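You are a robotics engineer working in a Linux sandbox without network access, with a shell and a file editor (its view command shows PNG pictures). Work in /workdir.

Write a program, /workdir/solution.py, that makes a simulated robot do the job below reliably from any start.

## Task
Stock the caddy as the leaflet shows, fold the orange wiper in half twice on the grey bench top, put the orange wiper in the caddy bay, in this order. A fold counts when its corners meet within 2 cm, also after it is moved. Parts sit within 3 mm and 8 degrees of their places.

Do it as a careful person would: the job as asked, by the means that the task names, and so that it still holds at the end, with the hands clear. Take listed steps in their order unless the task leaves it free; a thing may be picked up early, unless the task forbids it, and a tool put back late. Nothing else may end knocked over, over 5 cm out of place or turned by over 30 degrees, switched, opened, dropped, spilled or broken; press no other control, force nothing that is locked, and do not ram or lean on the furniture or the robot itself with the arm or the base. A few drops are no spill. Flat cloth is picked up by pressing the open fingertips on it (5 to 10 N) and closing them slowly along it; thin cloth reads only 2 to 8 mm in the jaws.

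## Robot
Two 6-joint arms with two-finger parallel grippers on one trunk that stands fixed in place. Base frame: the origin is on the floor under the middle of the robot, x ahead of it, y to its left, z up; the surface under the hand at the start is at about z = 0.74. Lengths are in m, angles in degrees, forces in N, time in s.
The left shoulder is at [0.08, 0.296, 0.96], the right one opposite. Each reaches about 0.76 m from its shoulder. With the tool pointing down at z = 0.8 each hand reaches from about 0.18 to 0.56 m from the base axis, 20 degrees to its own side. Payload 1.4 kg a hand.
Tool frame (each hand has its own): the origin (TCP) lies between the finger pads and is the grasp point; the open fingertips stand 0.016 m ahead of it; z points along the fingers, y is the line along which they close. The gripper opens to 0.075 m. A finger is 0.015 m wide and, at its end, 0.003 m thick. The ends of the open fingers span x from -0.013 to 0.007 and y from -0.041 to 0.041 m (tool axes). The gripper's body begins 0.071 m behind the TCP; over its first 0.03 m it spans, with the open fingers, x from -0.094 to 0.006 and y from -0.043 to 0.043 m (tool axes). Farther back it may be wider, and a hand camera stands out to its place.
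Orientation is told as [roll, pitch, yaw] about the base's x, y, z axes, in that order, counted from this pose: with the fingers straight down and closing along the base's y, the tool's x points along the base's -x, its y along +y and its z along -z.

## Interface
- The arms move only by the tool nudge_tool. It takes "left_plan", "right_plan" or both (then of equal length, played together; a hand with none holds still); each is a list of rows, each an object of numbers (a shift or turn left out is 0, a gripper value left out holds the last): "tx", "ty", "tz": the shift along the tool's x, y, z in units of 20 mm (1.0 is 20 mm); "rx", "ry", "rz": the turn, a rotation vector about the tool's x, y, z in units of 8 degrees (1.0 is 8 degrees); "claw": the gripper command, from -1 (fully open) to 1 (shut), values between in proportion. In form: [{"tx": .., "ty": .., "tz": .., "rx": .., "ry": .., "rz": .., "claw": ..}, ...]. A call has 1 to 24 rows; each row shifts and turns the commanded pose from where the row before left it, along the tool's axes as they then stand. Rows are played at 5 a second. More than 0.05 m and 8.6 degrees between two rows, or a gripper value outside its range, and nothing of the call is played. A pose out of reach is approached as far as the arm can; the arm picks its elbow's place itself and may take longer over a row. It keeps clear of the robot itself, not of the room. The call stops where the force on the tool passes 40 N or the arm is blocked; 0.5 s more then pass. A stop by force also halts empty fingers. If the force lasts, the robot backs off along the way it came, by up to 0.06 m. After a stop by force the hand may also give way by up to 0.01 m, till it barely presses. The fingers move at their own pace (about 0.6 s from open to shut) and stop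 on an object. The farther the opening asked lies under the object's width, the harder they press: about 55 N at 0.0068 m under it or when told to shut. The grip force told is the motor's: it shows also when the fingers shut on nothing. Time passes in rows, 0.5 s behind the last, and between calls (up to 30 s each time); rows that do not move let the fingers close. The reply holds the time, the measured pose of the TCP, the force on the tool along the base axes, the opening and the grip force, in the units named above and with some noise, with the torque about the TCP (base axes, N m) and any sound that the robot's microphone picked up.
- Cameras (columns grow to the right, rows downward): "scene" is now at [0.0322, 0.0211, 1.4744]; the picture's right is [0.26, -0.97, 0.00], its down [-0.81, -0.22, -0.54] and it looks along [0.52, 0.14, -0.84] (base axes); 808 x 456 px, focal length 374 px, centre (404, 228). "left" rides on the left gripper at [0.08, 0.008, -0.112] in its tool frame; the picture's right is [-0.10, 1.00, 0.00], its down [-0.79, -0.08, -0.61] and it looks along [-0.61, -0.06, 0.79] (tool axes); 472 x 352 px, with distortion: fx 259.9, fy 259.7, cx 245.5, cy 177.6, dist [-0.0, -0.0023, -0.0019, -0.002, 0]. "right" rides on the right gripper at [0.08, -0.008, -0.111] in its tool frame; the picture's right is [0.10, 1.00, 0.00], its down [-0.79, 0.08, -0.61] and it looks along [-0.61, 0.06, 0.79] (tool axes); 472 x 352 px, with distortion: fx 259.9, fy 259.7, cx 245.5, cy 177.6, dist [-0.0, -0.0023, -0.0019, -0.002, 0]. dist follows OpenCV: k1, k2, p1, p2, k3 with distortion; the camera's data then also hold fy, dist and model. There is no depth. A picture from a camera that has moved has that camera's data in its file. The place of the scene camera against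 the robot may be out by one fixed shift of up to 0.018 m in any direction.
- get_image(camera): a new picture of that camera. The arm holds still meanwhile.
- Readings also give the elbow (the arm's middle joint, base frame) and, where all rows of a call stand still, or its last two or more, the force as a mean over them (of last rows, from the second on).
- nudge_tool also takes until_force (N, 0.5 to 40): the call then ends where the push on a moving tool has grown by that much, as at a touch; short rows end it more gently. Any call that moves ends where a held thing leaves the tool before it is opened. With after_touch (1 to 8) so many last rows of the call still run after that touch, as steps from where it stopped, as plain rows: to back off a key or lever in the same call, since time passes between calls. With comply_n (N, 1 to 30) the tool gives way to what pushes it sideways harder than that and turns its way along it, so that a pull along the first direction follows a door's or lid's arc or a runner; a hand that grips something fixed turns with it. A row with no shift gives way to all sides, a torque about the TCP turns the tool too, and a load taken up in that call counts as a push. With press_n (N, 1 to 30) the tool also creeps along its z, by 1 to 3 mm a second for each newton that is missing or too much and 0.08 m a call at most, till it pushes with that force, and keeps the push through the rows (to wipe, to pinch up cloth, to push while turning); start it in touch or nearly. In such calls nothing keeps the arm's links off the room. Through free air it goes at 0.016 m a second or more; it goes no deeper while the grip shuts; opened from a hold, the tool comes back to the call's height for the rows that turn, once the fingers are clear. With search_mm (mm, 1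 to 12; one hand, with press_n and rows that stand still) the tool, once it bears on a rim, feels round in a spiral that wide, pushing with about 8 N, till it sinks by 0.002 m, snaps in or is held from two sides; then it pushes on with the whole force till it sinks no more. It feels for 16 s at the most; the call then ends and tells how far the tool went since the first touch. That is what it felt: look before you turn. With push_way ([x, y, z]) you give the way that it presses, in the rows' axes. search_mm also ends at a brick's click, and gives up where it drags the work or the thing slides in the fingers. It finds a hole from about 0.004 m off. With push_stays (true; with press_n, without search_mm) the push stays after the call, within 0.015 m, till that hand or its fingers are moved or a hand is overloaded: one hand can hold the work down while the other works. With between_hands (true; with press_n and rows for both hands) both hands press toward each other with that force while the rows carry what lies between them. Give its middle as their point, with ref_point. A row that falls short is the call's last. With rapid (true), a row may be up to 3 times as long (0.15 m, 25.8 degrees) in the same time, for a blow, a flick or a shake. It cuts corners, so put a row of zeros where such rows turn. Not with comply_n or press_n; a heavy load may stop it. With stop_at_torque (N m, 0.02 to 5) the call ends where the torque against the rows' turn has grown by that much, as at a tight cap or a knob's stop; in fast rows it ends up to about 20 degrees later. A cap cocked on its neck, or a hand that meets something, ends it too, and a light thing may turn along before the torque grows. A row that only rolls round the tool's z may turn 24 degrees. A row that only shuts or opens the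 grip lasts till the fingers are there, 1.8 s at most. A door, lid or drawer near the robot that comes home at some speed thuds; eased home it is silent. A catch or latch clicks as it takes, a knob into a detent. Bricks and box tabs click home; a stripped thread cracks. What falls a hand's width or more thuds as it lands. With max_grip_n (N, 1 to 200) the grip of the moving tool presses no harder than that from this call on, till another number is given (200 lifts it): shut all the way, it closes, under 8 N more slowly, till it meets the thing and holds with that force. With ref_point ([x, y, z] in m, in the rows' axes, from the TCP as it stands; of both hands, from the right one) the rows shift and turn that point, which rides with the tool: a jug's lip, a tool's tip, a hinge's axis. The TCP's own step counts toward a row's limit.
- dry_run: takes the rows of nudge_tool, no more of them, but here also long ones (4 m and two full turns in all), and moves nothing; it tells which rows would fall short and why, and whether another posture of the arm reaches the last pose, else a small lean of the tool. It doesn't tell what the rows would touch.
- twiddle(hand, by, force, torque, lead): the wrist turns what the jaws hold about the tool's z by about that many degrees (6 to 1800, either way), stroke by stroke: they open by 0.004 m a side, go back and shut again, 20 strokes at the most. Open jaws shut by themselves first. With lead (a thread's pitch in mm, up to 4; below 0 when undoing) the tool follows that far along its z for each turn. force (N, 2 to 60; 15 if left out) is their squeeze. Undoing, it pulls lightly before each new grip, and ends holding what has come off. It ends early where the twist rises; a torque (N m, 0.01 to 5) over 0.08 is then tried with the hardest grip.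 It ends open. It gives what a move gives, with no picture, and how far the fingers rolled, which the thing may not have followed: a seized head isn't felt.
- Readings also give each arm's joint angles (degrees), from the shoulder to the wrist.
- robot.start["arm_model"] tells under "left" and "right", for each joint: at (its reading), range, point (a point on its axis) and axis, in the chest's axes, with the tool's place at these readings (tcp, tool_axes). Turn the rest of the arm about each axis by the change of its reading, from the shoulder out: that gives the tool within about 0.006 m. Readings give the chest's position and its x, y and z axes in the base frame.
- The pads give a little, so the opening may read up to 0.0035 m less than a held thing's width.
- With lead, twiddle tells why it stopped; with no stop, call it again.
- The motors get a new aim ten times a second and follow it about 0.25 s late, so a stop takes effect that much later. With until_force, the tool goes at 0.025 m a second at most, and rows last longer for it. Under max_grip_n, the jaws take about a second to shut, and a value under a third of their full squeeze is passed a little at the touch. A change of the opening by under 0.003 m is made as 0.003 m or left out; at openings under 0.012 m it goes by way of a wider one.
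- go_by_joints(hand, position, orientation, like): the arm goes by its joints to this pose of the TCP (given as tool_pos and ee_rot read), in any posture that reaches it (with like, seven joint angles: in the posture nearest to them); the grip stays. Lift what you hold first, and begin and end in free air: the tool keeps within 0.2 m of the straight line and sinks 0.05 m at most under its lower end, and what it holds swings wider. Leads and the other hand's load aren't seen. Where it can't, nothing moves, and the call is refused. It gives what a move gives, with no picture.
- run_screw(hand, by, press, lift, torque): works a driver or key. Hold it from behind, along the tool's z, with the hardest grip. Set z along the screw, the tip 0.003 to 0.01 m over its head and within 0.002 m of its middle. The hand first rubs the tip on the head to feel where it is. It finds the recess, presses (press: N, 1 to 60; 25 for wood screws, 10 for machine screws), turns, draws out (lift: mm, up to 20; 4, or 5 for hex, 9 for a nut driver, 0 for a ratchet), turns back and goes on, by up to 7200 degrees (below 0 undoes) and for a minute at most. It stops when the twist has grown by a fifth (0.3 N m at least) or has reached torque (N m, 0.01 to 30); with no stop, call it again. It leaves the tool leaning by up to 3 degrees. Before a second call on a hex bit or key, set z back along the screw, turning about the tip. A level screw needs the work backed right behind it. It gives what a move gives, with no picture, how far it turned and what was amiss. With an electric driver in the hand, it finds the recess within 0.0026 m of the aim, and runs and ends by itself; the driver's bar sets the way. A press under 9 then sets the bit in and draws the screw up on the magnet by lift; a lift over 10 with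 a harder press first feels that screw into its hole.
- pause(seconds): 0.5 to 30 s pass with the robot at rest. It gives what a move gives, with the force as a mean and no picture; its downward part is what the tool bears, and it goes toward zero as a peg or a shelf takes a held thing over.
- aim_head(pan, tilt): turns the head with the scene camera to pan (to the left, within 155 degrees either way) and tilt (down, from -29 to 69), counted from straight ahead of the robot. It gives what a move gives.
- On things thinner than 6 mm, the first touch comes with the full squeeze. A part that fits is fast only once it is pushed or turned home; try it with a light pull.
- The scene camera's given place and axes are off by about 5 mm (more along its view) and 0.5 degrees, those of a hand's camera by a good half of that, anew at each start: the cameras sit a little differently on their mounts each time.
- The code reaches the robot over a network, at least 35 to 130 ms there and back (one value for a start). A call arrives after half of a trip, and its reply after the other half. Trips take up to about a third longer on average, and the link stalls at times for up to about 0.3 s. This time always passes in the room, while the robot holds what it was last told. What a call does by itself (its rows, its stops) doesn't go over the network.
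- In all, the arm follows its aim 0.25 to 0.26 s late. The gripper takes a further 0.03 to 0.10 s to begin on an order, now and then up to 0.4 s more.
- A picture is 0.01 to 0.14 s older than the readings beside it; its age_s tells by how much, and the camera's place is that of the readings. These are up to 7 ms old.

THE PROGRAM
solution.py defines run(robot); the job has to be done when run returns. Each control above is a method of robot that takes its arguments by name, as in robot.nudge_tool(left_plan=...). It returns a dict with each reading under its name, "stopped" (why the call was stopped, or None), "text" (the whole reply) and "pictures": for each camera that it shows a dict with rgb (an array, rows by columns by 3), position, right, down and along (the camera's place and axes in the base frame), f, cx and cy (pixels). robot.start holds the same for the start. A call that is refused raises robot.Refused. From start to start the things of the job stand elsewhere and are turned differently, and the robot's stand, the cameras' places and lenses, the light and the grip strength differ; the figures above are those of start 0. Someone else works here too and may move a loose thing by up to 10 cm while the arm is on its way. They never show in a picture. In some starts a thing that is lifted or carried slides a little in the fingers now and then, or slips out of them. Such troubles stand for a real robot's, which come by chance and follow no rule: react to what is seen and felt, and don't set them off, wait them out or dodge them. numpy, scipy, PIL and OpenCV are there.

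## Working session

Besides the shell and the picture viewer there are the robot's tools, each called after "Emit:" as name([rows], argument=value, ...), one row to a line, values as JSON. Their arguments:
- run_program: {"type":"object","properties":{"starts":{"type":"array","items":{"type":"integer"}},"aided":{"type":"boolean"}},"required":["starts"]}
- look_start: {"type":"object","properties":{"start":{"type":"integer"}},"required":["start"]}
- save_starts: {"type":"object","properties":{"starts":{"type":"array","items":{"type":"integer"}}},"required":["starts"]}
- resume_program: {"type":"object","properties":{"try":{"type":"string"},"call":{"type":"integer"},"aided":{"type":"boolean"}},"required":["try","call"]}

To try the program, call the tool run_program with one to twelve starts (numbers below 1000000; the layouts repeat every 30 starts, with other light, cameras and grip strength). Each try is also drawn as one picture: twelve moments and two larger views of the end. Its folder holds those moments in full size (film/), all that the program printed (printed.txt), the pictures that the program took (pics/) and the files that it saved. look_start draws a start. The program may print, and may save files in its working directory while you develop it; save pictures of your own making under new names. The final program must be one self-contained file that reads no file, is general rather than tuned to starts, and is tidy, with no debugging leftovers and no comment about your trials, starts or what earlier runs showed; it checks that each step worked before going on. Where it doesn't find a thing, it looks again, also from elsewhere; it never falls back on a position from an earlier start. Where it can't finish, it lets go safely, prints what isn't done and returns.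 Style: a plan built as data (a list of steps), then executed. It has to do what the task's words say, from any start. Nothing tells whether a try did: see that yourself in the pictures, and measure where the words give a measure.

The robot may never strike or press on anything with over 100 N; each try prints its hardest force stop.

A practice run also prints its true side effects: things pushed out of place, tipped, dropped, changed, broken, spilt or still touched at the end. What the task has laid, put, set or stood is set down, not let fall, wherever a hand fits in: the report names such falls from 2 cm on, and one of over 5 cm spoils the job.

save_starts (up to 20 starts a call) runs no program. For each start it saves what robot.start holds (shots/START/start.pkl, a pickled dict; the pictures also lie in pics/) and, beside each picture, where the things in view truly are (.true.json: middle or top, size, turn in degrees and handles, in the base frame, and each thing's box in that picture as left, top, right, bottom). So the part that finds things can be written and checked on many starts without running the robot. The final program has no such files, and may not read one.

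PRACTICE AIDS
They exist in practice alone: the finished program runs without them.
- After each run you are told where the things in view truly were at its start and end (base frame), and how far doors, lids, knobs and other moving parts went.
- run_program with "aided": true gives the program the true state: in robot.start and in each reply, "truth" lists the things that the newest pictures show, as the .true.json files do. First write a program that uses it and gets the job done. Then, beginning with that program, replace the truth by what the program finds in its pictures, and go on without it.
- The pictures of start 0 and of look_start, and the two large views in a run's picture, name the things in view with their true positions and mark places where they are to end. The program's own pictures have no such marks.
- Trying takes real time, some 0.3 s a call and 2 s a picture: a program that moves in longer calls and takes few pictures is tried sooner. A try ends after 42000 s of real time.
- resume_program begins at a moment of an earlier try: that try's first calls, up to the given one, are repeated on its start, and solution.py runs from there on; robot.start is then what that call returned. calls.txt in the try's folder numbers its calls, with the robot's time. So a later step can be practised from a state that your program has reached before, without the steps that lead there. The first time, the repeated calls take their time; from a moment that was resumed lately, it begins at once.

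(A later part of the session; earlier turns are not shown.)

```bash
cd /workdir/dev; sed -i 's|^    caddy = calibrate(rig, room)$|    caddy = calibrate(rig, room)\n    _D.caddy = caddy  #dbg|' src/90_run.py; sed -i 's|^    return replace(find_room(rig.look("scene"), rig.arms), caddy=caddy)$|    dbg_save("cal", sig=start_sig(rig.robot), caddy=caddy, arms={h: (a.errors, a.camera_error) for h, a in rig.arms.items()}, scene=rig.scene_error)  #dbg\n&|' src/90_run.py; grep -n "def get_bearings" -A14 src/90_run.py; cat src/40_room.py src/45_survey.py; ./B.sh plan.py '((25,),650)' 25 none.py
```

```text
107:def get_bearings(rig, _=None):
108-    """Find the caddy and the room, and fit the arms and the scene camera to them."""
109-    rig.swing({hand: park_pose(hand) for hand in SIDE})
110-    rig.take(rig.robot.aim_head(pan=0, tilt=HEAD_TILT))
111-    view = rig.look("scene")
112-    room = find_room(view, rig.arms)
113-    caddy = calibrate(rig, room)
114-    _D.caddy = caddy  #dbg
115-    view = rig.look("scene")
116-    rig.scene_error = fit_scene_camera(view, caddy, find_room(view, rig.arms).caddy)
117-    dbg_save("cal", sig=start_sig(rig.robot), caddy=caddy, arms={h: (a.errors, a.camera_error) for h, a in rig.arms.items()}, scene=rig.scene_error)  #dbg
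118-    return replace(find_room(rig.look("scene"), rig.arms), caddy=caddy)
119-
120-
121-def run(robot):
# ---------------------------------------------------------------- keeping clear

# Balls along an arm: shares of shoulder, elbow and the two wrist points, and the radius.
ARM_BALLS = np.array([(0, 1 - s, s, 0, 0.045) for s in np.linspace(0, 1.06, 6)] + [(0, 0, 0.3, 0.7, 0.042)])
WRIST_MOTOR = 0.055, 0.03
TRUNK = (-0.3, -0.44, 0.825), (0.166, 0.44, 0.94)
# The leaflet's frame stands in the middle of its lower edge and leans back with it.
LEAFLET_LEAN, LEAFLET_BOX = 35.0, ((0, -0.215, -0.02), (0.3, 0.215, 0.33))
TWEAKS = np.array(list(product(range(-70, 71, 10), range(-70, 71, 10), (-30, 0, 30))), float)


def other(hand):
    return "left" if hand == "right" else "right"


def box_distance(points, low, high):
    outside = np.maximum(np.subtract(low, points), points - high)
    return np.linalg.norm(np.maximum(outside, 0), axis=-1) + np.minimum(outside.max(-1), 0)


def arm_balls(hand, points, axes, opening):
    """Middles and radii of balls that fill hand and arm at these tool points and axes."""
    balls = hand_balls(hand, opening)
    joints = arm_points(hand, solve_arm(hand, points, axes)[0])
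    root, _, first, second = np.moveaxis(joints, -2, 0)
    motor = second + WRIST_MOTOR[0] * unit(np.cross(second - first, np.cross(UP, root - arm_root(hand))))
    middles = [points[..., None, :] + balls[:, :3] @ np.swapaxes(axes, -1, -2), ARM_BALLS[:, :4] @ joints, motor[..., None, :]]
    return np.concatenate(middles, -2), np.r_[balls[:, 3], ARM_BALLS[:, 4], WRIST_MOTOR[1]]


def balls_at(hand, pose, opening=0.04):
    return arm_balls(hand, pose[:3, 3], pose[:3, :3], opening)


def balls_apart(balls, others):
    """The least gap between an arm in many postures and the other one, with the berth that the robot keeps."""
    (middles, radii), (other_middles, other_radii) = balls, others
    berth = np.select([radii > 0.04, radii > 0.025], [0.02, 0.008])
    gaps = (cdist(middles.reshape(-1, 3), other_middles) - other_radii - berth).min(1)
    return (gaps.reshape(middles.shape[:-1]) - radii - berth).min(-1)


@dataclass
class Room:
    """The arms, and what stands on and around the bench."""

    arms: dict
    caddy: np.ndarray
    front: float
    wall: float
    leaflet: np.ndarray
    parts: dict = field(default_factory=dict)
    held: Part = None
    last_hold: np.ndarray = field(default_factory=lambda: at_height(arm_root(PART_HAND) + 0.15 * level(0), BENCH_Z))
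    just_surveyed: bool = True
    wiper: "Outline" = None
    goes: list = field(default_factory=list)
    trailed: float = None
    lowest: dict = field(default_factory=dict)

    def shift_caddy(self, caddy):
        self.caddy = caddy
        self.parts |= {kind: replace(part, foot=kind.seat(caddy).foot) for kind, part in self.parts.items() if part.seated}

    def floor(self, points):
        """The height of what lies under points: the bench, the bay's floor or the rest of the caddy."""
        local = carry(np.linalg.inv(self.caddy), points)[..., :2]
        in_bay, on_caddy = (np.abs(local - BAY_MIDDLE[:2]) < BAY_HALF).all(-1), (np.abs(local) < CADDY_HALF).all(-1)
        return np.select([in_bay, on_caddy], [BAY_Z, DECK_Z], BENCH_Z)

    def distance(self, points, but=None):
        """How far points are from everything other than the bench top."""
        local = carry(np.linalg.inv(self.caddy), points)
        outer = box_distance(local, np.r_[-CADDY_HALF, 0], np.r_[CADDY_HALF, RIM_Z])
        bay = box_distance(local - BAY_MIDDLE, (-BAY_HALF, -BAY_HALF, 0), (BAY_HALF, BAY_HALF, 2))
        gaps = [np.maximum(outer, -bay), self.wall - points[..., 1], box_distance(points, *TRUNK),
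                box_distance(carry(np.linalg.inv(self.leaflet), points), *LEAFLET_BOX)]
        return np.min(gaps + [part.distance(points) for kind, part in self.parts.items() if kind != but], 0)

    def clearance(self, balls, but=None):
        """The least gap that balls leave; the fingers' small ones may come down to the bench."""
        middles, radii = balls
        above = np.where(radii > 0.0075, middles[..., 2] - BENCH_Z, np.inf)
        return (np.minimum(self.distance(middles, but), above) - radii).min(-1)


def crowding(gaps, wanted):
    """A cost that is nothing at the wanted gap and steep toward no gap."""
    return 30 * (np.maximum(wanted - gaps, 0) / wanted) ** 2 + 300 * (gaps < 0.15 * wanted)


def plan_track(room, hand, wishes, others, opening, free_end, berth, stiffness):
    """Poses that keep the wished fingertip places, turned as little as reach and clearance need.

    The first wish is where the hand is; others lists the other arm's balls at each wish.
    stiffness tells how much a turn about each of the base's axes counts.
    """
    arm, balls = room.arms[hand], [balls_at(hand, wish, opening) for wish in wishes[1:]]
    if (all(arm.reaches(wish[:3, 3], wish[:3, :3], 0.012 + 0.016 * free_end) for wish in wishes[1:])
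            and min(map(room.clearance, balls)) > 0.02 + berth and min(map(balls_apart, balls, others[1:])) > 0.035 + 2 * berth):
        return wishes[1:]
    turns = Rotation.from_rotvec(TWEAKS, degrees=True).as_matrix()
    changes = cdist(TWEAKS, TWEAKS, "sqeuclidean") / 20**2
    sizes = TWEAKS**2 @ stiffness / 35**2
    total, layers = np.where(sizes > 0, np.inf, 0), []
    for wish, beside in zip(wishes[1:], others[1:]):
        axes = turns @ wish[:3, :3]
        points = tip_of(wish) - tip_in(axes)
        fits, spare = arm.reaches(points, axes), arm.leeway(points, axes)[0]
        costs = sizes + 2000 + 5000 * np.maximum(0.012 - spare, 0)
        if fits.any():
            balls = arm_balls(hand, points[fits], axes[fits], opening)
            costs[fits] = (sizes[fits] + crowding(room.clearance(balls), 0.02 + berth)
                           + crowding(balls_apart(balls, beside) - 0.01, 0.025 + 2 * berth))
        through = total[:, None] + changes
        layers.append((through.argmin(0), points, axes))
        total = through.min(0) + costs
    choice, track = (total + 300 * np.maximum(0.028 - spare, 0)).argmin() if free_end else sizes.argmin(), []
    dbg('track', hand, len(wishes), round(total[choice], 1))  #dbg
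    for before, points, axes in reversed(layers):
        track.insert(0, pose_of(points[choice], axes[choice]))
        choice = before[choice]
    return track


def plan_tracks(rig, room, wishes, jaws, *how):
    """Tracks for one hand or both through equally many wished poses."""
    count = len(next(iter(wishes.values())))
    tracks = {hand: [arm.pose] + list(wishes.get(hand, [arm.pose] * count)) for hand, arm in rig.arms.items()}
    for hand in wishes:
        beside = [balls_at(other(hand), pose) for pose in tracks[other(hand)]]
        widest = max(rig.arms[hand].opening, jaws.get(hand, 0))
        tracks[hand][1:] = plan_track(room, hand, tracks[hand], beside, widest, *how)
    balls = {hand: [balls_at(hand, pose, rig.arms[hand].opening) for pose in track] for hand, track in tracks.items()}
    for gaps in [list(map(balls_apart, *balls.values()))] + [list(map(room.clearance, balls[hand])) for hand in wishes]:
        if min(gaps) < min(gaps[0] - 0.003, 0.0):
            dbg('gaps', np.round(gaps, 3))  #dbg
            raise Trouble("there is no free way for the arms")
    return {hand: tracks[hand][1:] for hand in wishes}


def follow(rig, room, wishes, free_end=True, stiffness=(1, 1, 1), **options):
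    """Take hands through wished poses; where the robot refuses a posture, go on with a wider berth."""
    for berth in (0.0, 0.015, 0.03):
        tracks = plan_tracks(rig, room, wishes, options.get("jaws", {}), free_end, berth, stiffness)
        stopped = rig.move(tracks, **options)
        if stopped != "out of reach":
            break
        done = np.argmin(sum(cdist([tip_of(pose) for pose in way], [tip_of(rig.arms[hand].pose)])
                             for hand, way in wishes.items()))
        wishes = {hand: way[done:] for hand, way in wishes.items()}
    if stopped or max(gap(rig.arms[hand].pose, track[-1])[0] for hand, track in tracks.items()) > 0.045:
        raise Trouble(f"a move was cut short ({stopped or 'out of reach'})")


def heading_for(hand, pose):
    """The tool's heading if it were stood upright, counted from the way that its arm points."""
    x, z = pose[:3, 0], pose[:3, 2]
    radial = heading_of(pose[:3, 3] - arm_root(hand))
    return radial + wrapped(heading_of(-x - x[2] / (1 - z[2]) * (z - UP)) - radial)


def turning(hand, start, end, share):
    """Axes part of the way between two poses, going round by the side that the wrist allows."""
    first, last = heading_for(hand, start), heading_for(hand, end)
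    untwisted = blend(start @ turn_about_z(first), end @ turn_about_z(last), share)
    return (untwisted @ turn_about_z(-first - share * (last - first)))[:3, :3]


def tip_in(axes):
    """The point between the fingertips' rear edges, at the height of their lowest point, from the TCP."""
    return axes @ (FINGER_END + [0.007, 0, 0]) - UP * 0.015 * np.maximum(axes[..., 2:, 0], 0)


def tip_of(pose):
    return pose[:3, 3] + tip_in(pose[:3, :3])


def at_tip(tip, axes):
    return pose_of(tip - tip_in(axes), axes)


def arch(hand, start, end, height, count=8):
    """Wished poses that rise to a height, cross over and come down."""
    first, last = tip_of(start), tip_of(end)
    tops = [at_height(tip, max(tip[2], height)) for tip in (first, last)]
    shares = np.linspace(0, 1, count - 1)
    return [at_tip(tops[0] + share * (tops[1] - tops[0]), turning(hand, start, end, share)) for share in shares] + [end]


def travel(rig, room, goals, height=BENCH_Z + 0.13, **options):
    """Take hands to poses: over an arch of a height, or directly where they are close by."""
    gaps = np.array([gap(rig.arms[hand].pose, goal) for hand, goal in goals.items()])
    close_by = (gaps < (0.06, 50)).all()
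    ways = {hand: arch(hand, rig.arms[hand].pose, goal, 0 if close_by else height, 3 if close_by else 8) for hand, goal in goals.items()}
    follow(rig, room, ways, free_end=False, **options)


# ---------------------------------------------------------------- surveying the bench

PART_HAND = "left"
PART_CHART = Chart((0.14, -0.45), (0.90, 0.62), 0.002)
CLOSE_BY, GOOD_MATCH = 0.40, 0.42
# The merit of a sighting that will do for a part known to be there, of two that will do for any part, and of one.
LIKELY, FAIR, CERTAIN = 0.6, 0.7, 0.85


def bench_edge(view, starts, way):
    """How far the bench reaches along a way from a row of points, up to its dark trim or to what hides it."""
    steps = np.arange(0, 0.45, 0.002)
    light = np.median(view.sample(view.project(starts[:, None] + steps[:, None] * way), brightness(view.rgb)[..., 0]), 0)
    return steps[np.r_[light[:-3] - light[3:] > 0.25, True].argmax() + 2]


def find_leaflet(view, caddy):
    """The pose of the pale board that leans back behind the caddy."""
    edge = [(0, y, 0) for y in np.linspace(-0.19, 0.19, 16)] + [(0, y, z) for y in (-0.21, 0.21) for z in np.linspace(0.015, 0.07, 5)]
    outward = np.array([(0, 0, -0.007)] * 16 + [(0, -0.008, 0)] * 5 + [(0, 0.008, 0)] * 5)
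    places = (Chart((0.15, -0.25), (0.40, 0.2), 0.006).points(BENCH_Z) + caddy[:3, 3]).reshape(-1, 1, 3)
    light, best = brightness(view.smooth)[..., 0], (-np.inf, None)
    for heading in range(-24, 25, 3):
        axes = Rotation.from_euler("yz", [LEAFLET_LEAN, heading], degrees=True).as_matrix()
        inner, outer = (view.sample(view.project(places + (edge + side * outward) @ axes.T), light) for side in (-1, 1))
        scores = (np.clip(inner - outer, -0.1, 0.3) + np.clip(inner - brightness(bench_colour(view)), -0.3, 0.2)).mean(1)
        best = max(best, (scores.max(), pose_of(places[scores.argmax(), 0], axes)), key=lambda each: each[0])
    return best[1]


def find_room(view, arms):
    """The caddy, the bench's front edge, the wall beside it and the leaflet, from a scene picture."""
    caddy = find_caddy(view)
    if caddy is None:
        raise Trouble("the caddy is not seen")
    x, y = caddy[:2, 3]
    beside = Chart((x - 0.1, y + 0.2), (x + 0.3, y + 0.2), 0.01).points(BENCH_Z)[:, 0]
    before = Chart((x - 0.1, y - 0.4), (x - 0.1, y + 0.3), 0.01).points(BENCH_Z)[0]
    return Room(arms, caddy, x - 0.095 - bench_edge(view, before, level(180)), y + 0.204 + bench_edge(view, beside, level(90)), find_leaflet(view, caddy))


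def open_places(view, room):
    """The chart's points on whatever a part could rest on, and which of them the view is good for."""
    places = PART_CHART.points(0.0)
    places[..., 2] = room.floor(places)
    eye, local = (carry(np.linalg.inv(room.leaflet), each) for each in (view.eye, places))
    on_board = eye + (local - eye) * (eye[0] / np.minimum(eye[0] - local[..., :1], -1e-6))
    behind = (local[..., 0] > -0.005) & (box_distance(on_board, *LEAFLET_BOX) < 0.005)
    near = view.tool is None or np.linalg.norm(places - view.eye, axis=-1) < CLOSE_BY
    return places, (places[..., 0] > room.front - 0.025) & (places[..., 1] < room.wall) & ~behind & near


def likely_parts(maps, kind, places, allowed, lying, hidden):
    """The few places where a kind fits a view best, standing or lying."""
    pivot = 0.3 * kind.heights[2]
    pivots = places + UP * (kind.radius if lying else pivot)
    painted = maps.view.sample(maps.view.project(pivots), maps[kind.paint]) > 0.3
    cells = np.argwhere(allowed & ndimage.binary_dilation(painted, iterations=3))
    cells = cells[::1 + len(cells) // (3000 if lying else 20000)]
    if not len(cells):
        return []
    axes, pivots = level(np.arange(0, 360, 15)) if lying else [UP], pivots[tuple(cells.T)]
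    scores = np.array([match_part(maps, kind, pivots - pivot * axis, axis, hidden) for axis in axes])
    parts = []
    while len(parts) < 4 and scores.max() > 0.2:
        turn, best = np.unravel_index(scores.argmax(), scores.shape)
        parts.append(Part(kind, pivots[best] - pivot * axes[turn], axes[turn]))
        scores[:, np.linalg.norm(pivots - pivots[best], axis=1) < 0.012] = 0
    return parts


def find_parts(view, room, kinds):
    """Those of the kinds that a view shows; what fits best is taken first and is not taken for anything else."""
    maps, (places, allowed) = paints_of(view), open_places(view, room)
    found = {kind: part for kind, part in room.parts.items() if kind not in kinds}
    for lying in (False, True):
        hidden = cover(view, found.values())
        options = [part for kind in kinds if kind not in found for part in likely_parts(maps, kind, places, allowed, lying, hidden)]
        while options:
            scores = [match_part(maps, part.kind, part.foot[None], part.axis, hidden)[0] for part in options]
            best = options[np.argmax(scores)]
            dbg('find', view.n, lying, best.kind.name, best.foot, round(max(scores), 2))  #dbg
            if max(scores) < GOOD_MATCH:
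                break
            found[best.kind] = best
            hidden = cover(view, found.values(), grow=1)
            options = [part for part in options if part.kind != best.kind and best.distance(part.middle) > 0]
    return {kind: found[kind] for kind in kinds if kind in found}


def hidden_for(view, room, part):
    """A test for a part's points that a view does not show: behind nearer parts or fingers, or within the deck."""
    ahead = [other for other in room.parts.values() if other.kind != part.kind
             and np.linalg.norm(other.foot - view.eye) < np.linalg.norm(part.foot - view.eye)]
    covered = cover(view, ahead)

    def hidden(points):
        below = np.maximum(DECK_Z + 0.001 - points[..., 2:], 0) / (view.eye[2] - points[..., 2:])
        return covered(points) | ((below[..., 0] > 0) & (room.floor(points + below * (view.eye - points)) == DECK_Z))

    return hidden


def shows(view, room, part):
    """Whether enough of a part's place is in a hand's picture to tell if the part is there."""
    return np.linalg.norm(part.foot - view.eye) < CLOSE_BY and hidden_for(view, room, part)(part_outline(part, view)[0]).mean() < 0.45


def sight_part(view, room, part, within):
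    """A resting part as a hand's picture shows it near its place, and the merit of that sighting."""
    hidden, upright = hidden_for(view, room, part), part.tilt < 45
    shifts = Chart((-within,) * 2, (within,) * 2, 0.001 if upright else 0.002).points(0).reshape(-1, 3)
    axes = [UP] if upright else level(heading_of(part.axis) + np.arange(-20, 21, 5))
    rough, score = best_match(paints_of(view), part, shifts, axes, hidden, part.kind.length / 3)
    height = BAY_Z if part.seated else room.floor(rough.middle) + (0 if upright else part.kind.radius)
    slack = np.radians(3 if part.seated or not upright else 0.3)

    def prior(each):
        return np.r_[(each.foot[2] - height) / 0.0008, (each.axis[:2] if upright else each.axis[2:]) / slack,
                     (each.middle - part.middle)[:2] / (within / 2.5)]

    seen, share = max((fit_part(view, start, hidden, prior) for start in (part, rough)), key=lambda fit: fit[1] - 0.01 * np.sum(prior(fit[0]) ** 2))
    dbg_part('sight', view, room, seen, score, share)  #dbg
    return replace(seen, sure=True), (share + 0.3 * score) * (score > 0.05)


def in_sight(pose, points):
    """Which points a hand's camera sees from close by and clear of the fingers."""
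    local = carry(np.linalg.inv(pose), points) - CAMERA_PLACE
    slope, aside = (local[:, :2] / np.maximum(local[:, 2:], 1e-3)).T
    return (np.abs(slope + 0.38) < 0.22) & (np.abs(aside) < 0.6) & (np.linalg.norm(local, axis=1) < CLOSE_BY - 0.03)


def look_at(rig, room, targets, eyes):
    """A slanting picture from close by of the first target and of as many others as may be, from a new place; or None."""
    def merit(pose):
        eye = carry(pose, CAMERA_PLACE)
        return (in_sight(pose, targets).sum() - gap(rig.arms[PART_HAND].pose, pose)[1] / 40 - 25 * max(unit(eye - targets[0])[2] - 0.82, 0)
                - 5 * sum(np.linalg.norm(eye - earlier) < 0.07 for earlier in eyes))

    pose = max(viewpoints(room, PART_HAND, targets[0]), default=None, key=merit)
    if pose is not None:
        travel(rig, room, {PART_HAND: pose}, height=BENCH_Z + 0.16, rest=1)
        eyes.append(carry(pose, CAMERA_PLACE))
        return rig.look(PART_HAND)


def missing_kinds(room):
    return [kind for kind in KINDS if kind not in room.parts and not (room.held and room.held.kind == kind)]


def inspect_parts(rig, room):
    """Look from close by at the parts that are not sure, and forget those that do not show."""
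    eyes, failures, glimpsed = [], [], set()
    while unsure := sorted((part for part in room.parts.values() if not part.sure), key=lambda part: part.foot[0]):
        view = look_at(rig, room, np.array([part.middle for part in unsure]), eyes)
        for part in filter(partial(shows, view, room), unsure) if view else ():
            seen, merit = sight_part(view, room, part, 0.004 if part.seated else 0.016)
            if merit > CERTAIN or merit > FAIR and (part.kind in glimpsed or part.seated):
                room.parts[part.kind] = seen if not part.seated else replace(part, sure=True)
            elif merit > FAIR:
                glimpsed.add(part.kind)
        if not room.parts[unsure[0].kind].sure:
            failures.append(unsure[0].kind)
            if failures.count(unsure[0].kind) == 3:
                del room.parts[unsure[0].kind]


def search_bench(rig, room):
    """Go over the bench with the hand's camera as long as parts are missing."""
    unseen = Chart((room.front + 0.04, -0.15), (room.caddy[0, 3] + 0.3, room.wall - 0.06), 0.07).points(BENCH_Z).reshape(-1, 3)
    unseen = unseen[np.argsort(np.linalg.norm(unseen - room.last_hold, axis=1))]
    while missing_kinds(room) and len(unseen):
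        view, unseen = look_at(rig, room, unseen, []), unseen[1:]
        if view:
            unseen = unseen[~in_sight(view.tool, unseen)]
            for kind, part in find_parts(view, room, missing_kinds(room)).items():
                seen, merit = sight_part(view, room, part, 0.004)
                if merit > FAIR and shows(view, room, part):
                    room.parts[kind] = replace(seen, sure=merit > CERTAIN + 0.15)
            inspect_parts(rig, room)


def resight_caddy(rig, room):
    """Put the caddy's place right by a look at its deck from close by."""
    middle = np.mean([kind.socket for kind in KINDS], 0)
    view = look_at(rig, room, carry(room.caddy, [middle] + [kind.socket for kind in KINDS]), [])
    held = [room.held.moved(view.tool)] if view and room.held else []
    sighting = view and sight_deck(view, room.caddy, 20, cover(view, [*held, *room.parts.values()]))
    if sighting:
        heading = heading_of(sighting.caddy[:3, 0])
        place = view.on_plane(view.project(carry(sighting.caddy, middle)), DECK_Z) - carry(turn_about_z(heading), middle)
        room.shift_caddy(caddy_pose(*place[:2], heading))


def follow_caddy(rig, room, view):
    """Take over the caddy's place where a scene picture shows that it has been moved."""
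    seen = find_caddy(view)
    if seen is not None and (np.array(gap(room.caddy, seen)) > (0.005, 1.2)).any():
        dbg('CADDY MOVED', gap(room.caddy, seen))  #dbg
        room.shift_caddy(seen)
        resight_caddy(rig, room)


def survey_room(rig, room):
    """Look over the whole bench anew and find every part; those that sit in the caddy go with it."""
    park(rig, room)
    view = rig.look("scene")
    follow_caddy(rig, room, view)
    room.leaflet = find_leaflet(view, room.caddy)
    shifts = Chart((-0.008,) * 2, (0.008,) * 2, 0.002).points(0).reshape(-1, 3)
    for part in room.parts.values():
        part.sure = part.seated or best_match(paints_of(view), part, shifts, [part.axis], hidden_for(view, room, part))[1] > GOOD_MATCH
    inspect_parts(rig, room)
    room.parts |= find_parts(view, room, missing_kinds(room))
    inspect_parts(rig, room)
    search_bench(rig, room)
    room.just_surveyed = True
```

```bash
cd /workdir/dev; grep -n "def calibrate" -A42 src/30_deck.py; grep -n "def fit_scene_camera" -A14 src/30_deck.py
```

```text
271:def calibrate(rig, room):
272-    """Show the deck to both hands' cameras and fit the arms; returns the caddy's pose."""
273-    sightings = {}
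274-    for hand in SIDE:
275-        sightings[hand] = []
276-        for pose in deck_viewpoints(room, hand):
277-            travel(rig, room, {hand: pose}, height=BENCH_Z + 0.2, rest=1)
278-            sighting = sight_deck(rig.look(hand), room.caddy, search=50)
279-            if sighting and sighting.marks > 100:
280-                sightings[hand].append(sighting)
281-        travel(rig, room, {hand: park_pose(hand)}, height=BENCH_Z + 0.2)
282-        if len(sightings[hand]) < 6:
283-            raise Trouble(f"the {hand} hand's camera does not find the caddy's deck")
284-    return fit_arms(rig, sightings, room.caddy)
285-
286-
227:def fit_scene_camera(view, caddy, seen_caddy):
228-    """The correction that makes the scene camera see the caddy where the hands found it."""
229-    points, seen, normals = outline_marks(view, seen_caddy, blueness(view), 2)
230-    points = carry(caddy, points)
231-    spread = np.repeat([0.009, np.radians(0.3)], 3)
232-
233-    def misses(values):
234-        pixels = view.project(points, view.given @ small_motion(values * spread))
235-        return np.r_[((pixels - seen) * normals).sum(1) / 1.5, values]
236-
237-    return small_motion(least_squares(misses, np.zeros(6), loss="soft_l1").x * spread)
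238-
239-
240-def park_pose(hand):
241-    return tool_pose([0.28, 0.33 * SIDE[hand], 1.15], 0, 55)
```

Emit:
run_program(starts=[25,10,22,5,6,15,0,1,2,3,8,9], aided=true)

```text
start 25: the program ran to its end; ended at 661 s after 399 calls; force stops 0; side effects: none; picture: runs/168_start25/film.png
truly, at the start (base frame, m): oil bottle middle [0.507, 0.265, 0.784], turned -85.0 degrees; spirit bottle middle [0.41, 0.229, 0.778], turned -69.0 degrees; grease pot middle [0.462, 0.385, 0.764], turned 4.0 degrees; polish bottle middle [0.58, 0.252, 0.774], turned -128.0 degrees; swab tube middle [0.555, 0.142, 0.78], turned 46.0 degrees; brass brush middle [0.453, 0.217, 0.781], turned -90.0 degrees; go gauge middle [0.301, 0.254, 0.773], turned -85.0 degrees; loupe middle [0.197, 0.29, 0.761], turned 62.0 degrees; no-go gauge middle [0.254, 0.328, 0.773], turned -67.0 degrees; bristle brush middle [0.225, 0.215, 0.781], turned -93.0 degrees; orange wiper middle [0.373, -0.197, 0.763], its own corners [[0.375, -0.222, 0.741], [0.304, -0.263, 0.741], [0.411, -0.177, 0.748], [0.425, -0.092, 0.741]], 23% lying open; grey bench top top [0.498, -0.16, 0.74], turned -90.0 degrees; caddy bay top [0.298, 0.055, 0.744], turned -90.0 degrees; care caddy middle [0.348, 0.055, 0.752], turned -90.0 degrees; leaflet middle [0.707, -0.02, 0.873], turned -88.0 degrees
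truly, at the end (base frame, m): oil bottle middle [0.47, 0.13, 0.788], turned -103.0 degrees; spirit bottle middle [0.471, 0.093, 0.781], turned -142.0 degrees; grease pot middle [0.47, 0.056, 0.768], turned -164.0 degrees; polish bottle middle [0.47, 0.019, 0.778], turned 166.0 degrees; swab tube middle [0.469, -0.019, 0.784], turned -2.0 degrees; brass brush middle [0.421, 0.13, 0.785], turned -90.0 degrees; go gauge middle [0.42, 0.093, 0.777], turned -139.0 degrees; loupe middle [0.197, 0.29, 0.761], turned 62.0 degrees; no-go gauge middle [0.421, 0.018, 0.777], turned 137.0 degrees; bristle brush middle [0.421, -0.018, 0.785], turned 165.0 degrees; orange wiper middle [0.524, -0.312, 0.746], its own corners [[0.37, -0.434, 0.742], [0.59, -0.351, 0.743], [0.607, -0.122, 0.75], [0.607, -0.399, 0.742]], 45% lying open; grey bench top top [0.498, -0.16, 0.74], turned -90.0 degrees; caddy bay top [0.298, 0.055, 0.744], turned -90.0 degrees
Trouble: the hand finds no way with the loupe
Trouble: the hand finds no way with the loupe
Trouble: the hand finds no way with the loupe
Trouble: the hand finds no way with the loupe
Trouble: the hand finds no way with the loupe

start 10: the program ran to its end; ended at 796 s after 467 calls; force stops 0; side effects: none; picture: runs/168_start10/film.png
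truly, at the start (base frame, m): oil bottle middle [0.657, 0.218, 0.784], turned -141.0 degrees; spirit bottle middle [0.432, 0.379, 0.778], turned 60.0 degrees; grease pot middle [0.621, 0.282, 0.764], turned 175.0 degrees; polish bottle middle [0.462, 0.266, 0.774], turned -141.0 degrees; brass brush middle [0.516, 0.292, 0.781], turned -58.0 degrees; go gauge middle [0.35, 0.187, 0.773], turned -100.0 degrees; loupe middle [0.541, 0.198, 0.761], turned 136.0 degrees; no-go gauge middle [0.447, 0.313, 0.773], turned -69.0 degrees; bristle brush middle [0.448, 0.192, 0.781], turned -62.0 degrees; orange wiper middle [0.545, -0.233, 0.762], its own corners [[0.55, -0.249, 0.741], [0.5, -0.331, 0.749], [0.569, -0.22, 0.741], [0.552, -0.126, 0.741]], 21% lying open; grey bench top top [0.648, -0.16, 0.74], turned -90.0 degrees; caddy bay top [0.448, 0.055, 0.744], turned -90.0 degrees; care caddy middle [0.498, 0.055, 0.752], turned -90.0 degrees
truly, at the end (base frame, m): oil bottle middle [0.657, 0.218, 0.784], turned -141.0 degrees; spirit bottle middle [0.432, 0.379, 0.778], turned 60.0 degrees; grease pot middle [0.621, 0.282, 0.764], turned 175.0 degrees; polish bottle middle [0.462, 0.266, 0.774], turned -141.0 degrees; swab tube middle [0.716, 0.376, 0.78], turned 49.0 degrees; brass brush middle [0.516, 0.292, 0.781], turned -58.0 degrees; go gauge middle [0.35, 0.187, 0.773], turned -100.0 degrees; loupe middle [0.541, 0.198, 0.761], turned 136.0 degrees; no-go gauge middle [0.447, 0.313, 0.773], turned -69.0 degrees; bristle brush middle [0.448, 0.192, 0.781], turned -62.0 degrees; orange wiper middle [0.399, -0.243, 0.744], its own corners [[0.333, -0.392, 0.741], [0.326, -0.382, 0.748], [0.33, -0.101, 0.75], [0.334, -0.095, 0.741]], 50% lying open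; grey bench top top [0.648, -0.16, 0.74], turned -90.0 degrees; caddy bay top [0.448, 0.055, 0.744], turned -90.0 degrees

start 22: the program ran to its end; ended at 669 s after 374 calls; force stops 0; side effects: none; picture: runs/168_start22/film.png
truly, at the start (base frame, m): oil bottle middle [0.51, 0.236, 0.784], turned -8.0 degrees; spirit bottle middle [0.483, 0.383, 0.778], turned -88.0 degrees; grease pot middle [0.6, 0.145, 0.764], turned -93.0 degrees; polish bottle middle [0.619, 0.246, 0.774], turned 14.0 degrees; swab tube middle [0.284, 0.372, 0.78], turned 147.0 degrees; brass brush middle [0.437, 0.232, 0.781], turned -111.0 degrees; go gauge middle [0.317, 0.189, 0.773], turned -103.0 degrees; loupe middle [0.303, 0.226, 0.761], turned 92.0 degrees; no-go gauge middle [0.312, 0.273, 0.773], turned -71.0 degrees; bristle brush middle [0.441, 0.19, 0.781], turned -72.0 degrees; orange wiper middle [0.458, -0.279, 0.765], its own corners [[0.468, -0.284, 0.741], [0.403, -0.355, 0.741], [0.501, -0.26, 0.76], [0.473, -0.17, 0.741]], 19% lying open; grey bench top top [0.548, -0.16, 0.74], turned -90.0 degrees; caddy bay top [0.348, 0.055, 0.744], turned -90.0 degrees; care caddy middle [0.398, 0.055, 0.752], turned -90.0 degrees
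truly, at the end (base frame, m): oil bottle middle [0.51, 0.236, 0.784], turned -8.0 degrees; spirit bottle middle [0.483, 0.383, 0.778], turned -88.0 degrees; grease pot middle [0.6, 0.145, 0.764], turned -93.0 degrees; polish bottle middle [0.619, 0.246, 0.774], turned 14.0 degrees; swab tube middle [0.284, 0.372, 0.78], turned 147.0 degrees; brass brush middle [0.437, 0.232, 0.781], turned -111.0 degrees; go gauge middle [0.317, 0.189, 0.773], turned -103.0 degrees; loupe middle [0.303, 0.226, 0.761], turned 92.0 degrees; no-go gauge middle [0.312, 0.273, 0.773], turned -71.0 degrees; bristle brush middle [0.441, 0.19, 0.781], turned -72.0 degrees; orange wiper middle [0.469, -0.211, 0.746], its own corners [[0.61, -0.333, 0.742], [0.588, -0.107, 0.747], [0.33, -0.089, 0.743], [0.351, -0.356, 0.755]], 78% lying open; grey bench top top [0.548, -0.16, 0.74], turned -90.0 degrees; caddy bay top [0.348, 0.055, 0.744], turned -90.0 degrees
Trouble: the hands cannot take the wiper where it lies

start 5: the program ran to its end; ended at 799 s after 443 calls; force stops 0; side effects: none; picture: runs/168_start5/film.png
truly, at the start (base frame, m): oil bottle middle [0.484, 0.358, 0.784], turned 125.0 degrees; spirit bottle middle [0.522, 0.534, 0.778], turned -100.0 degrees; grease pot middle [0.558, 0.401, 0.764], turned -142.0 degrees; polish bottle middle [0.389, 0.493, 0.774], turned 100.0 degrees; swab tube middle [0.729, 0.411, 0.78], turned -170.0 degrees; brass brush middle [0.505, 0.45, 0.781], turned -93.0 degrees; go gauge middle [0.408, 0.442, 0.773], turned -98.0 degrees; loupe middle [0.614, 0.388, 0.761], turned 88.0 degrees; no-go gauge middle [0.298, 0.451, 0.773], turned -85.0 degrees; bristle brush middle [0.367, 0.337, 0.781], turned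 -95.0 degrees; orange wiper middle [0.541, -0.046, 0.763], its own corners [[0.544, -0.053, 0.743], [0.485, -0.125, 0.741], [0.559, -0.022, 0.741], [0.564, 0.069, 0.741]], 24% lying open; caddy bay top [0.398, 0.205, 0.744], turned -90.0 degrees; care caddy middle [0.448, 0.205, 0.752], turned -90.0 degrees
truly, at the end (base frame, m): oil bottle middle [0.484, 0.358, 0.784], turned 125.0 degrees; spirit bottle middle [0.522, 0.534, 0.778], turned -100.0 degrees; grease pot middle [0.558, 0.401, 0.764], turned -142.0 degrees; polish bottle middle [0.389, 0.493, 0.774], turned 100.0 degrees; swab tube middle [0.729, 0.411, 0.78], turned -170.0 degrees; brass brush middle [0.505, 0.45, 0.781], turned -93.0 degrees; go gauge middle [0.408, 0.442, 0.773], turned -98.0 degrees; loupe middle [0.614, 0.388, 0.761], turned 88.0 degrees; no-go gauge middle [0.298, 0.451, 0.773], turned -85.0 degrees; bristle brush middle [0.367, 0.337, 0.781], turned -95.0 degrees; orange wiper middle [0.498, -0.138, 0.746], its own corners [[0.618, 0.002, 0.748], [0.604, -0.238, 0.747], [0.363, -0.292, 0.745], [0.39, -0.014, 0.754]], 79% lying open; grey bench top top [0.598, -0.01, 0.74], turned -90.0 degrees; caddy bay top [0.398, 0.205, 0.744], turned -90.0 degrees
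Trouble: the fingers did not catch the wiper
Trouble: the fingers did not catch the wiper
Trouble: the fingers did not catch the wiper
Trouble: the fingers did not catch the wiper

start 6: the program ran to its end; ended at 791 s after 464 calls; force stops 0; side effects: none; picture: runs/168_start6/film.png
truly, at the start (base frame, m): oil bottle middle [0.556, 0.306, 0.784], turned 54.0 degrees; spirit bottle middle [0.795, 0.426, 0.778], turned -130.0 degrees; grease pot middle [0.399, 0.462, 0.764], turned -112.0 degrees; polish bottle middle [0.328, 0.315, 0.774], turned -159.0 degrees; swab tube middle [0.443, 0.383, 0.78], turned 158.0 degrees; brass brush middle [0.502, 0.376, 0.781], turned -59.0 degrees; go gauge middle [0.495, 0.333, 0.773], turned -95.0 degrees; loupe middle [0.649, 0.418, 0.761], turned 76.0 degrees; no-go gauge middle [0.351, 0.364, 0.773], turned -58.0 degrees; bristle brush middle [0.405, 0.322, 0.781], turned -78.0 degrees; orange wiper middle [0.6, -0.101, 0.763], its own corners [[0.59, -0.102, 0.742], [0.541, -0.19, 0.746], [0.63, -0.075, 0.759], [0.63, 0.018, 0.744]], 25% lying open; caddy bay top [0.448, 0.155, 0.744], turned -90.0 degrees; care caddy middle [0.498, 0.155, 0.752], turned -90.0 degrees
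truly, at the end (base frame, m): oil bottle middle [0.556, 0.306, 0.784], turned 54.0 degrees; spirit bottle middle [0.795, 0.426, 0.778], turned -130.0 degrees; grease pot middle [0.399, 0.462, 0.764], turned -112.0 degrees; polish bottle middle [0.328, 0.315, 0.774], turned -159.0 degrees; swab tube middle [0.443, 0.383, 0.78], turned 158.0 degrees; brass brush middle [0.502, 0.376, 0.781], turned -59.0 degrees; go gauge middle [0.495, 0.333, 0.773], turned -95.0 degrees; loupe middle [0.649, 0.418, 0.761], turned 76.0 degrees; no-go gauge middle [0.351, 0.364, 0.773], turned -58.0 degrees; bristle brush middle [0.405, 0.322, 0.781], turned -78.0 degrees; orange wiper middle [0.402, -0.162, 0.744], its own corners [[0.338, -0.025, 0.753], [0.345, -0.02, 0.757], [0.335, -0.309, 0.742], [0.341, -0.307, 0.743]], 49% lying open; grey bench top top [0.648, -0.06, 0.74], turned -90.0 degrees; caddy bay top [0.448, 0.155, 0.744], turned -90.0 degrees
Trouble: the fingers did not catch the wiper
Trouble: the wiper's corners do not meet

start 15: the program ran to its end; ended at 784 s after 429 calls; force stops 0; side effects: none; picture: runs/168_start15/film.png
truly, at the start (base frame, m): oil bottle middle [0.523, 0.217, 0.784], turned 109.0 degrees; spirit bottle middle [0.594, 0.31, 0.778], turned -38.0 degrees; grease pot middle [0.623, 0.209, 0.764], turned -127.0 degrees; polish bottle middle [0.395, 0.28, 0.774], turned 78.0 degrees; swab tube middle [0.46, 0.299, 0.78], turned -11.0 degrees; brass brush middle [0.523, 0.279, 0.781], turned -75.0 degrees; go gauge middle [0.341, 0.217, 0.773], turned -99.0 degrees; loupe middle [0.345, 0.321, 0.761], turned -153.0 degrees; no-go gauge middle [0.343, 0.267, 0.773], turned -120.0 degrees; bristle brush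 middle [0.425, 0.228, 0.781], turned -87.0 degrees; orange wiper middle [0.539, -0.325, 0.765], its own corners [[0.526, -0.315, 0.741], [0.492, -0.413, 0.741], [0.579, -0.31, 0.741], [0.567, -0.213, 0.748]], 19% lying open; grey bench top top [0.598, -0.16, 0.74], turned -90.0 degrees; caddy bay top [0.398, 0.055, 0.744], turned -90.0 degrees; care caddy middle [0.448, 0.055, 0.752], turned -90.0 degrees
truly, at the end (base frame, m): oil bottle middle [0.523, 0.217, 0.784], turned 109.0 degrees; spirit bottle middle [0.594, 0.31, 0.778], turned -38.0 degrees; grease pot middle [0.623, 0.209, 0.764], turned -127.0 degrees; polish bottle middle [0.395, 0.28, 0.774], turned 78.0 degrees; swab tube middle [0.46, 0.299, 0.78], turned -11.0 degrees; brass brush middle [0.523, 0.279, 0.781], turned -75.0 degrees; go gauge middle [0.341, 0.217, 0.773], turned -99.0 degrees; loupe middle [0.345, 0.321, 0.761], turned -153.0 degrees; no-go gauge middle [0.343, 0.267, 0.773], turned -120.0 degrees; bristle brush middle [0.425, 0.228, 0.781], turned -87.0 degrees; orange wiper middle [0.362, -0.252, 0.743], its own corners [[0.283, -0.116, 0.751], [0.289, -0.104, 0.741], [0.311, -0.401, 0.741], [0.319, -0.386, 0.743]], 49% lying open; grey bench top top [0.598, -0.16, 0.74], turned -90.0 degrees; caddy bay top [0.398, 0.055, 0.744], turned -90.0 degrees
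Trouble: the hands cannot take the wiper where it lies
Trouble: the hands cannot take the wiper where it lies

start 0: the program ran to its end; ended at 658 s after 369 calls; force stops 0; side effects: none; picture: runs/168_start0/film.png
truly, at the start (base frame, m): spirit bottle middle [0.304, 0.44, 0.778], turned 89.0 degrees; grease pot middle [0.709, 0.355, 0.764], turned -65.0 degrees; polish bottle middle [0.298, 0.344, 0.774], turned 88.0 degrees; swab tube middle [0.407, 0.429, 0.78], turned 78.0 degrees; brass brush middle [0.587, 0.288, 0.781], turned -69.0 degrees; go gauge middle [0.465, 0.403, 0.773], turned -94.0 degrees; loupe middle [0.537, 0.34, 0.761], turned -34.0 degrees; no-go gauge middle [0.393, 0.343, 0.773], turned -64.0 degrees; bristle brush middle [0.352, 0.333, 0.781], turned -68.0 degrees; orange wiper middle [0.424, -0.151, 0.764], its own corners [[0.425, -0.152, 0.741], [0.429, -0.251, 0.747], [0.478, -0.137, 0.753], [0.371, -0.069, 0.741]], 18% lying open; grey bench top top [0.598, -0.06, 0.74], turned -90.0 degrees; caddy bay top [0.398, 0.155, 0.744], turned -90.0 degrees; care caddy middle [0.448, 0.155, 0.752], turned -90.0 degrees
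truly, at the end (base frame, m): oil bottle middle [0.612, 0.344, 0.784], turned -157.0 degrees; spirit bottle middle [0.304, 0.44, 0.778], turned 89.0 degrees; grease pot middle [0.709, 0.355, 0.764], turned -65.0 degrees; polish bottle middle [0.298, 0.344, 0.774], turned 88.0 degrees; swab tube middle [0.407, 0.429, 0.78], turned 78.0 degrees; brass brush middle [0.587, 0.288, 0.781], turned -69.0 degrees; go gauge middle [0.465, 0.403, 0.773], turned -94.0 degrees; loupe middle [0.537, 0.34, 0.761], turned -34.0 degrees; no-go gauge middle [0.393, 0.343, 0.773], turned -64.0 degrees; bristle brush middle [0.352, 0.333, 0.781], turned -68.0 degrees; orange wiper middle [0.479, -0.148, 0.744], its own corners [[0.555, -0.273, 0.744], [0.349, -0.281, 0.756], [0.348, 0.006, 0.745], [0.527, -0.029, 0.757]], 78% lying open; grey bench top top [0.598, -0.06, 0.74], turned -90.0 degrees; caddy bay top [0.398, 0.155, 0.744], turned -90.0 degrees

start 1: the program ran to its end; ended at 674 s after 351 calls; force stops 0; side effects: none; picture: runs/168_start1/film.png
truly, at the start (base frame, m): oil bottle middle [0.482, 0.333, 0.784], turned 59.0 degrees; grease pot middle [0.513, 0.272, 0.764], turned -103.0 degrees; polish bottle middle [0.621, 0.205, 0.774], turned 28.0 degrees; swab tube middle [0.294, 0.373, 0.78], turned 173.0 degrees; brass brush middle [0.423, 0.301, 0.781], turned -76.0 degrees; go gauge middle [0.285, 0.298, 0.773], turned -120.0 degrees; loupe middle [0.555, 0.34, 0.761], turned -21.0 degrees; no-go gauge middle [0.323, 0.33, 0.773], turned -71.0 degrees; bristle brush middle [0.371, 0.283, 0.781], turned -89.0 degrees; orange wiper middle [0.482, -0.222, 0.766], its own corners [[0.471, -0.211, 0.741], [0.436, -0.305, 0.741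], [0.522, -0.212, 0.741], [0.487, -0.108, 0.741]], 19% lying open; grey bench top top [0.548, -0.11, 0.74], turned -90.0 degrees; caddy bay top [0.348, 0.105, 0.744], turned -90.0 degrees; care caddy middle [0.398, 0.105, 0.752], turned -90.0 degrees
truly, at the end (base frame, m): oil bottle middle [0.482, 0.333, 0.784], turned 59.0 degrees; spirit bottle middle [0.641, 0.359, 0.778], turned -139.0 degrees; grease pot middle [0.513, 0.272, 0.764], turned -103.0 degrees; polish bottle middle [0.621, 0.205, 0.774], turned 28.0 degrees; swab tube middle [0.294, 0.373, 0.78], turned 173.0 degrees; brass brush middle [0.423, 0.301, 0.781], turned -76.0 degrees; go gauge middle [0.285, 0.298, 0.773], turned -120.0 degrees; loupe middle [0.555, 0.34, 0.761], turned -21.0 degrees; no-go gauge middle [0.323, 0.33, 0.773], turned -71.0 degrees; bristle brush middle [0.371, 0.283, 0.781], turned -89.0 degrees; orange wiper middle [0.469, -0.202, 0.744], its own corners [[0.628, -0.323, 0.742], [0.363, -0.318, 0.741], [0.308, -0.075, 0.741], [0.597, -0.057, 0.741]], 89% lying open; grey bench top top [0.548, -0.11, 0.74], turned -90.0 degrees; caddy bay top [0.348, 0.105, 0.744], turned -90.0 degrees
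Trouble: the fingers did not catch the wiper

start 2: the program ran to its end; ended at 865 s after 465 calls; force stops 0; side effects: none; picture: runs/168_start2/film.png
truly, at the start (base frame, m): oil bottle middle [0.673, 0.097, 0.784], turned -25.0 degrees; spirit bottle middle [0.434, 0.396, 0.778], turned 99.0 degrees; grease pot middle [0.646, 0.214, 0.764], turned 51.0 degrees; polish bottle middle [0.497, 0.35, 0.774], turned -48.0 degrees; swab tube middle [0.575, 0.346, 0.78], turned -146.0 degrees; brass brush middle [0.493, 0.302, 0.781], turned -73.0 degrees; go gauge middle [0.363, 0.246, 0.773], turned -62.0 degrees; loupe middle [0.504, 0.241, 0.761], turned 89.0 degrees; no-go gauge middle [0.283, 0.22, 0.773], turned -106.0 degrees; bristle brush middle [0.436, 0.254, 0.781], turned -82.0 degrees; orange wiper middle [0.546, -0.233, 0.764], its own corners [[0.55, -0.258, 0.741], [0.528, -0.312, 0.744], [0.571, -0.208, 0.751], [0.534, -0.111, 0.741]], 25% lying open; grey bench top top [0.598, -0.16, 0.74], turned -90.0 degrees; caddy bay top [0.398, 0.055, 0.744], turned -90.0 degrees; care caddy middle [0.448, 0.055, 0.752], turned -90.0 degrees
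truly, at the end (base frame, m): oil bottle middle [0.673, 0.097, 0.784], turned -25.0 degrees; spirit bottle middle [0.434, 0.396, 0.778], turned 99.0 degrees; grease pot middle [0.646, 0.214, 0.764], turned 51.0 degrees; polish bottle middle [0.497, 0.35, 0.774], turned -48.0 degrees; swab tube middle [0.575, 0.346, 0.78], turned -146.0 degrees; brass brush middle [0.493, 0.302, 0.781], turned -73.0 degrees; go gauge middle [0.363, 0.246, 0.773], turned -62.0 degrees; loupe middle [0.504, 0.241, 0.761], turned 89.0 degrees; no-go gauge middle [0.283, 0.22, 0.773], turned -106.0 degrees; bristle brush middle [0.436, 0.254, 0.781], turned -82.0 degrees; orange wiper middle [0.496, -0.242, 0.748], its own corners [[0.54, -0.269, 0.742], [0.574, -0.162, 0.741], [0.571, -0.392, 0.748], [0.309, -0.316, 0.751]], 59% lying open; grey bench top top [0.598, -0.16, 0.74], turned -90.0 degrees; caddy bay top [0.398, 0.055, 0.744], turned -90.0 degrees
Trouble: the hands cannot take the wiper where it lies
Trouble: the hands cannot take the wiper where it lies
Trouble: the hands cannot take the wiper where it lies
Trouble: the hands cannot take the wiper where it lies

start 3: the program ran to its end; ended at 785 s after 450 calls; force stops 0; side effects: none; picture: runs/168_start3/film.png
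truly, at the start (base frame, m): oil bottle middle [0.387, 0.395, 0.784], turned -43.0 degrees; spirit bottle middle [0.698, 0.391, 0.778], turned 142.0 degrees; grease pot middle [0.318, 0.297, 0.764], turned -92.0 degrees; polish bottle middle [0.565, 0.319, 0.774], turned 123.0 degrees; swab tube middle [0.467, 0.314, 0.78], turned 97.0 degrees; brass brush middle [0.62, 0.351, 0.781], turned -60.0 degrees; go gauge middle [0.36, 0.285, 0.773], turned -116.0 degrees; loupe middle [0.678, 0.327, 0.761], turned 93.0 degrees; no-go gauge middle [0.41, 0.291, 0.773], turned -69.0 degrees; bristle brush middle [0.571, 0.239, 0.781], turned -63.0 degrees; orange wiper middle [0.599, -0.229, 0.763], its own corners [[0.594, -0.241, 0.742], [0.592, -0.314, 0.741], [0.639, -0.219, 0.741], [0.57, -0.114, 0.741]], 22% lying open; grey bench top top [0.648, -0.11, 0.74], turned -90.0 degrees; caddy bay top [0.448, 0.105, 0.744], turned -90.0 degrees; care caddy middle [0.498, 0.105, 0.752], turned -90.0 degrees
truly, at the end (base frame, m): oil bottle middle [0.387, 0.395, 0.784], turned -43.0 degrees; spirit bottle middle [0.698, 0.391, 0.778], turned 142.0 degrees; polish bottle middle [0.565, 0.319, 0.774], turned 123.0 degrees; swab tube middle [0.467, 0.314, 0.78], turned 97.0 degrees; brass brush middle [0.62, 0.351, 0.781], turned -60.0 degrees; loupe middle [0.678, 0.327, 0.761], turned 93.0 degrees; orange wiper middle [0.411, -0.119, 0.747], its own corners [[0.347, -0.041, 0.741], [0.356, -0.05, 0.756], [0.359, -0.037, 0.75], [0.349, -0.042, 0.755]], 27% lying open; grey bench top top [0.648, -0.11, 0.74], turned -90.0 degrees; caddy bay top [0.448, 0.105, 0.744], turned -90.0 degrees; care caddy middle [0.498, 0.105, 0.752], turned -90.0 degrees
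Trouble: the hands cannot take the wiper where it lies
Trouble: the wiper is not on the bench

start 8: the program ran to its end; ended at 949 s after 583 calls; force stops 0; side effects: none; picture: runs/168_start8/film.png
truly, at the start (base frame, m): oil bottle middle [0.673, 0.276, 0.784], turned -12.0 degrees; spirit bottle middle [0.494, 0.366, 0.778], turned -85.0 degrees; grease pot middle [0.385, 0.427, 0.764], turned 15.0 degrees; polish bottle middle [0.694, 0.178, 0.774], turned -16.0 degrees; swab tube middle [0.685, 0.399, 0.78], turned -97.0 degrees; brass brush middle [0.405, 0.283, 0.781], turned -95.0 degrees; go gauge middle [0.498, 0.264, 0.773], turned -71.0 degrees; loupe middle [0.555, 0.251, 0.761], turned -32.0 degrees; no-go gauge middle [0.474, 0.31, 0.773], turned -116.0 degrees; bristle brush middle [0.446, 0.256, 0.781], turned -73.0 degrees; orange wiper middle [0.565, -0.143, 0.763], its own corners [[0.572, -0.166, 0.741], [0.528, -0.234, 0.746], [0.578, -0.106, 0.741], [0.562, -0.022, 0.742]], 24% lying open; grey bench top top [0.648, -0.11, 0.74], turned -90.0 degrees; caddy bay top [0.448, 0.105, 0.744], turned -90.0 degrees; care caddy middle [0.498, 0.105, 0.752], turned -90.0 degrees
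truly, at the end (base frame, m): oil bottle middle [0.621, 0.18, 0.788], turned -24.0 degrees; spirit bottle middle [0.621, 0.142, 0.781], turned -55.0 degrees; grease pot middle [0.62, 0.104, 0.768], turned 3.0 degrees; polish bottle middle [0.621, 0.067, 0.778], turned -4.0 degrees; swab tube middle [0.62, 0.032, 0.784], turned -109.0 degrees; brass brush middle [0.571, 0.18, 0.785], turned -101.0 degrees; go gauge middle [0.579, 0.15, 0.785], turned -99.0 degrees; loupe middle [0.57, 0.105, 0.765], turned -38.0 degrees; no-go gauge middle [0.57, 0.068, 0.777], turned -140.0 degrees; bristle brush middle [0.571, 0.03, 0.785], turned -73.0 degrees; orange wiper middle [0.559, -0.179, 0.749], its own corners [[0.614, -0.299, 0.741], [0.443, -0.295, 0.749], [0.57, -0.212, 0.741], [0.561, -0.056, 0.751]], 40% lying open; grey bench top top [0.648, -0.11, 0.74], turned -90.0 degrees; caddy bay top [0.448, 0.105, 0.744], turned -90.0 degrees
Trouble: a move was cut short (stopped in row 10 (right hand): the held thing left the tool; the commanded pose is now the measured one)

start 9: the program ran to its end; ended at 887 s after 574 calls; force stops 0; side effects: none; picture: runs/168_start9/film.png
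truly, at the start (base frame, m): oil bottle middle [0.505, 0.22, 0.784], turned -8.0 degrees; spirit bottle middle [0.382, 0.401, 0.778], turned -30.0 degrees; grease pot middle [0.639, 0.079, 0.764], turned -62.0 degrees; polish bottle middle [0.56, 0.309, 0.774], turned -44.0 degrees; swab tube middle [0.635, 0.394, 0.78], turned 127.0 degrees; brass brush middle [0.564, 0.258, 0.781], turned -62.0 degrees; go gauge middle [0.303, 0.233, 0.773], turned -108.0 degrees; loupe middle [0.336, 0.288, 0.761], turned 58.0 degrees; no-go gauge middle [0.379, 0.255, 0.773], turned -85.0 degrees; bristle brush middle [0.423, 0.197, 0.781], turned -123.0 degrees; orange wiper middle [0.468, -0.257, 0.761], its own corners [[0.459, -0.256, 0.741], [0.394, -0.328, 0.741], [0.495, -0.233, 0.742], [0.492, -0.137, 0.742]], 22% lying open; grey bench top top [0.598, -0.16, 0.74], turned -90.0 degrees; caddy bay top [0.398, 0.055, 0.744], turned -90.0 degrees; care caddy middle [0.448, 0.055, 0.752], turned -90.0 degrees
truly, at the end (base frame, m): oil bottle middle [0.57, 0.128, 0.788], turned -27.0 degrees; spirit bottle middle [0.571, 0.092, 0.781], turned -142.0 degrees; grease pot middle [0.571, 0.055, 0.768], turned -128.0 degrees; polish bottle middle [0.571, 0.018, 0.778], turned -122.0 degrees; swab tube middle [0.569, -0.018, 0.784], turned 90.0 degrees; brass brush middle [0.522, 0.129, 0.785], turned -71.0 degrees; go gauge middle [0.522, 0.093, 0.776], turned -168.0 degrees; orange wiper middle [0.357, -0.156, 0.747], its own corners [[0.296, -0.079, 0.742], [0.296, -0.102, 0.741], [0.286, -0.12, 0.745], [0.311, -0.062, 0.741]], 27% lying open; caddy bay top [0.398, 0.055, 0.744], turned -90.0 degrees; care caddy middle [0.448, 0.055, 0.752], turned -90.0 degrees
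Trouble: the spirit bottle does not go into its socket
Trouble: the spirit bottle does not go into its socket
```

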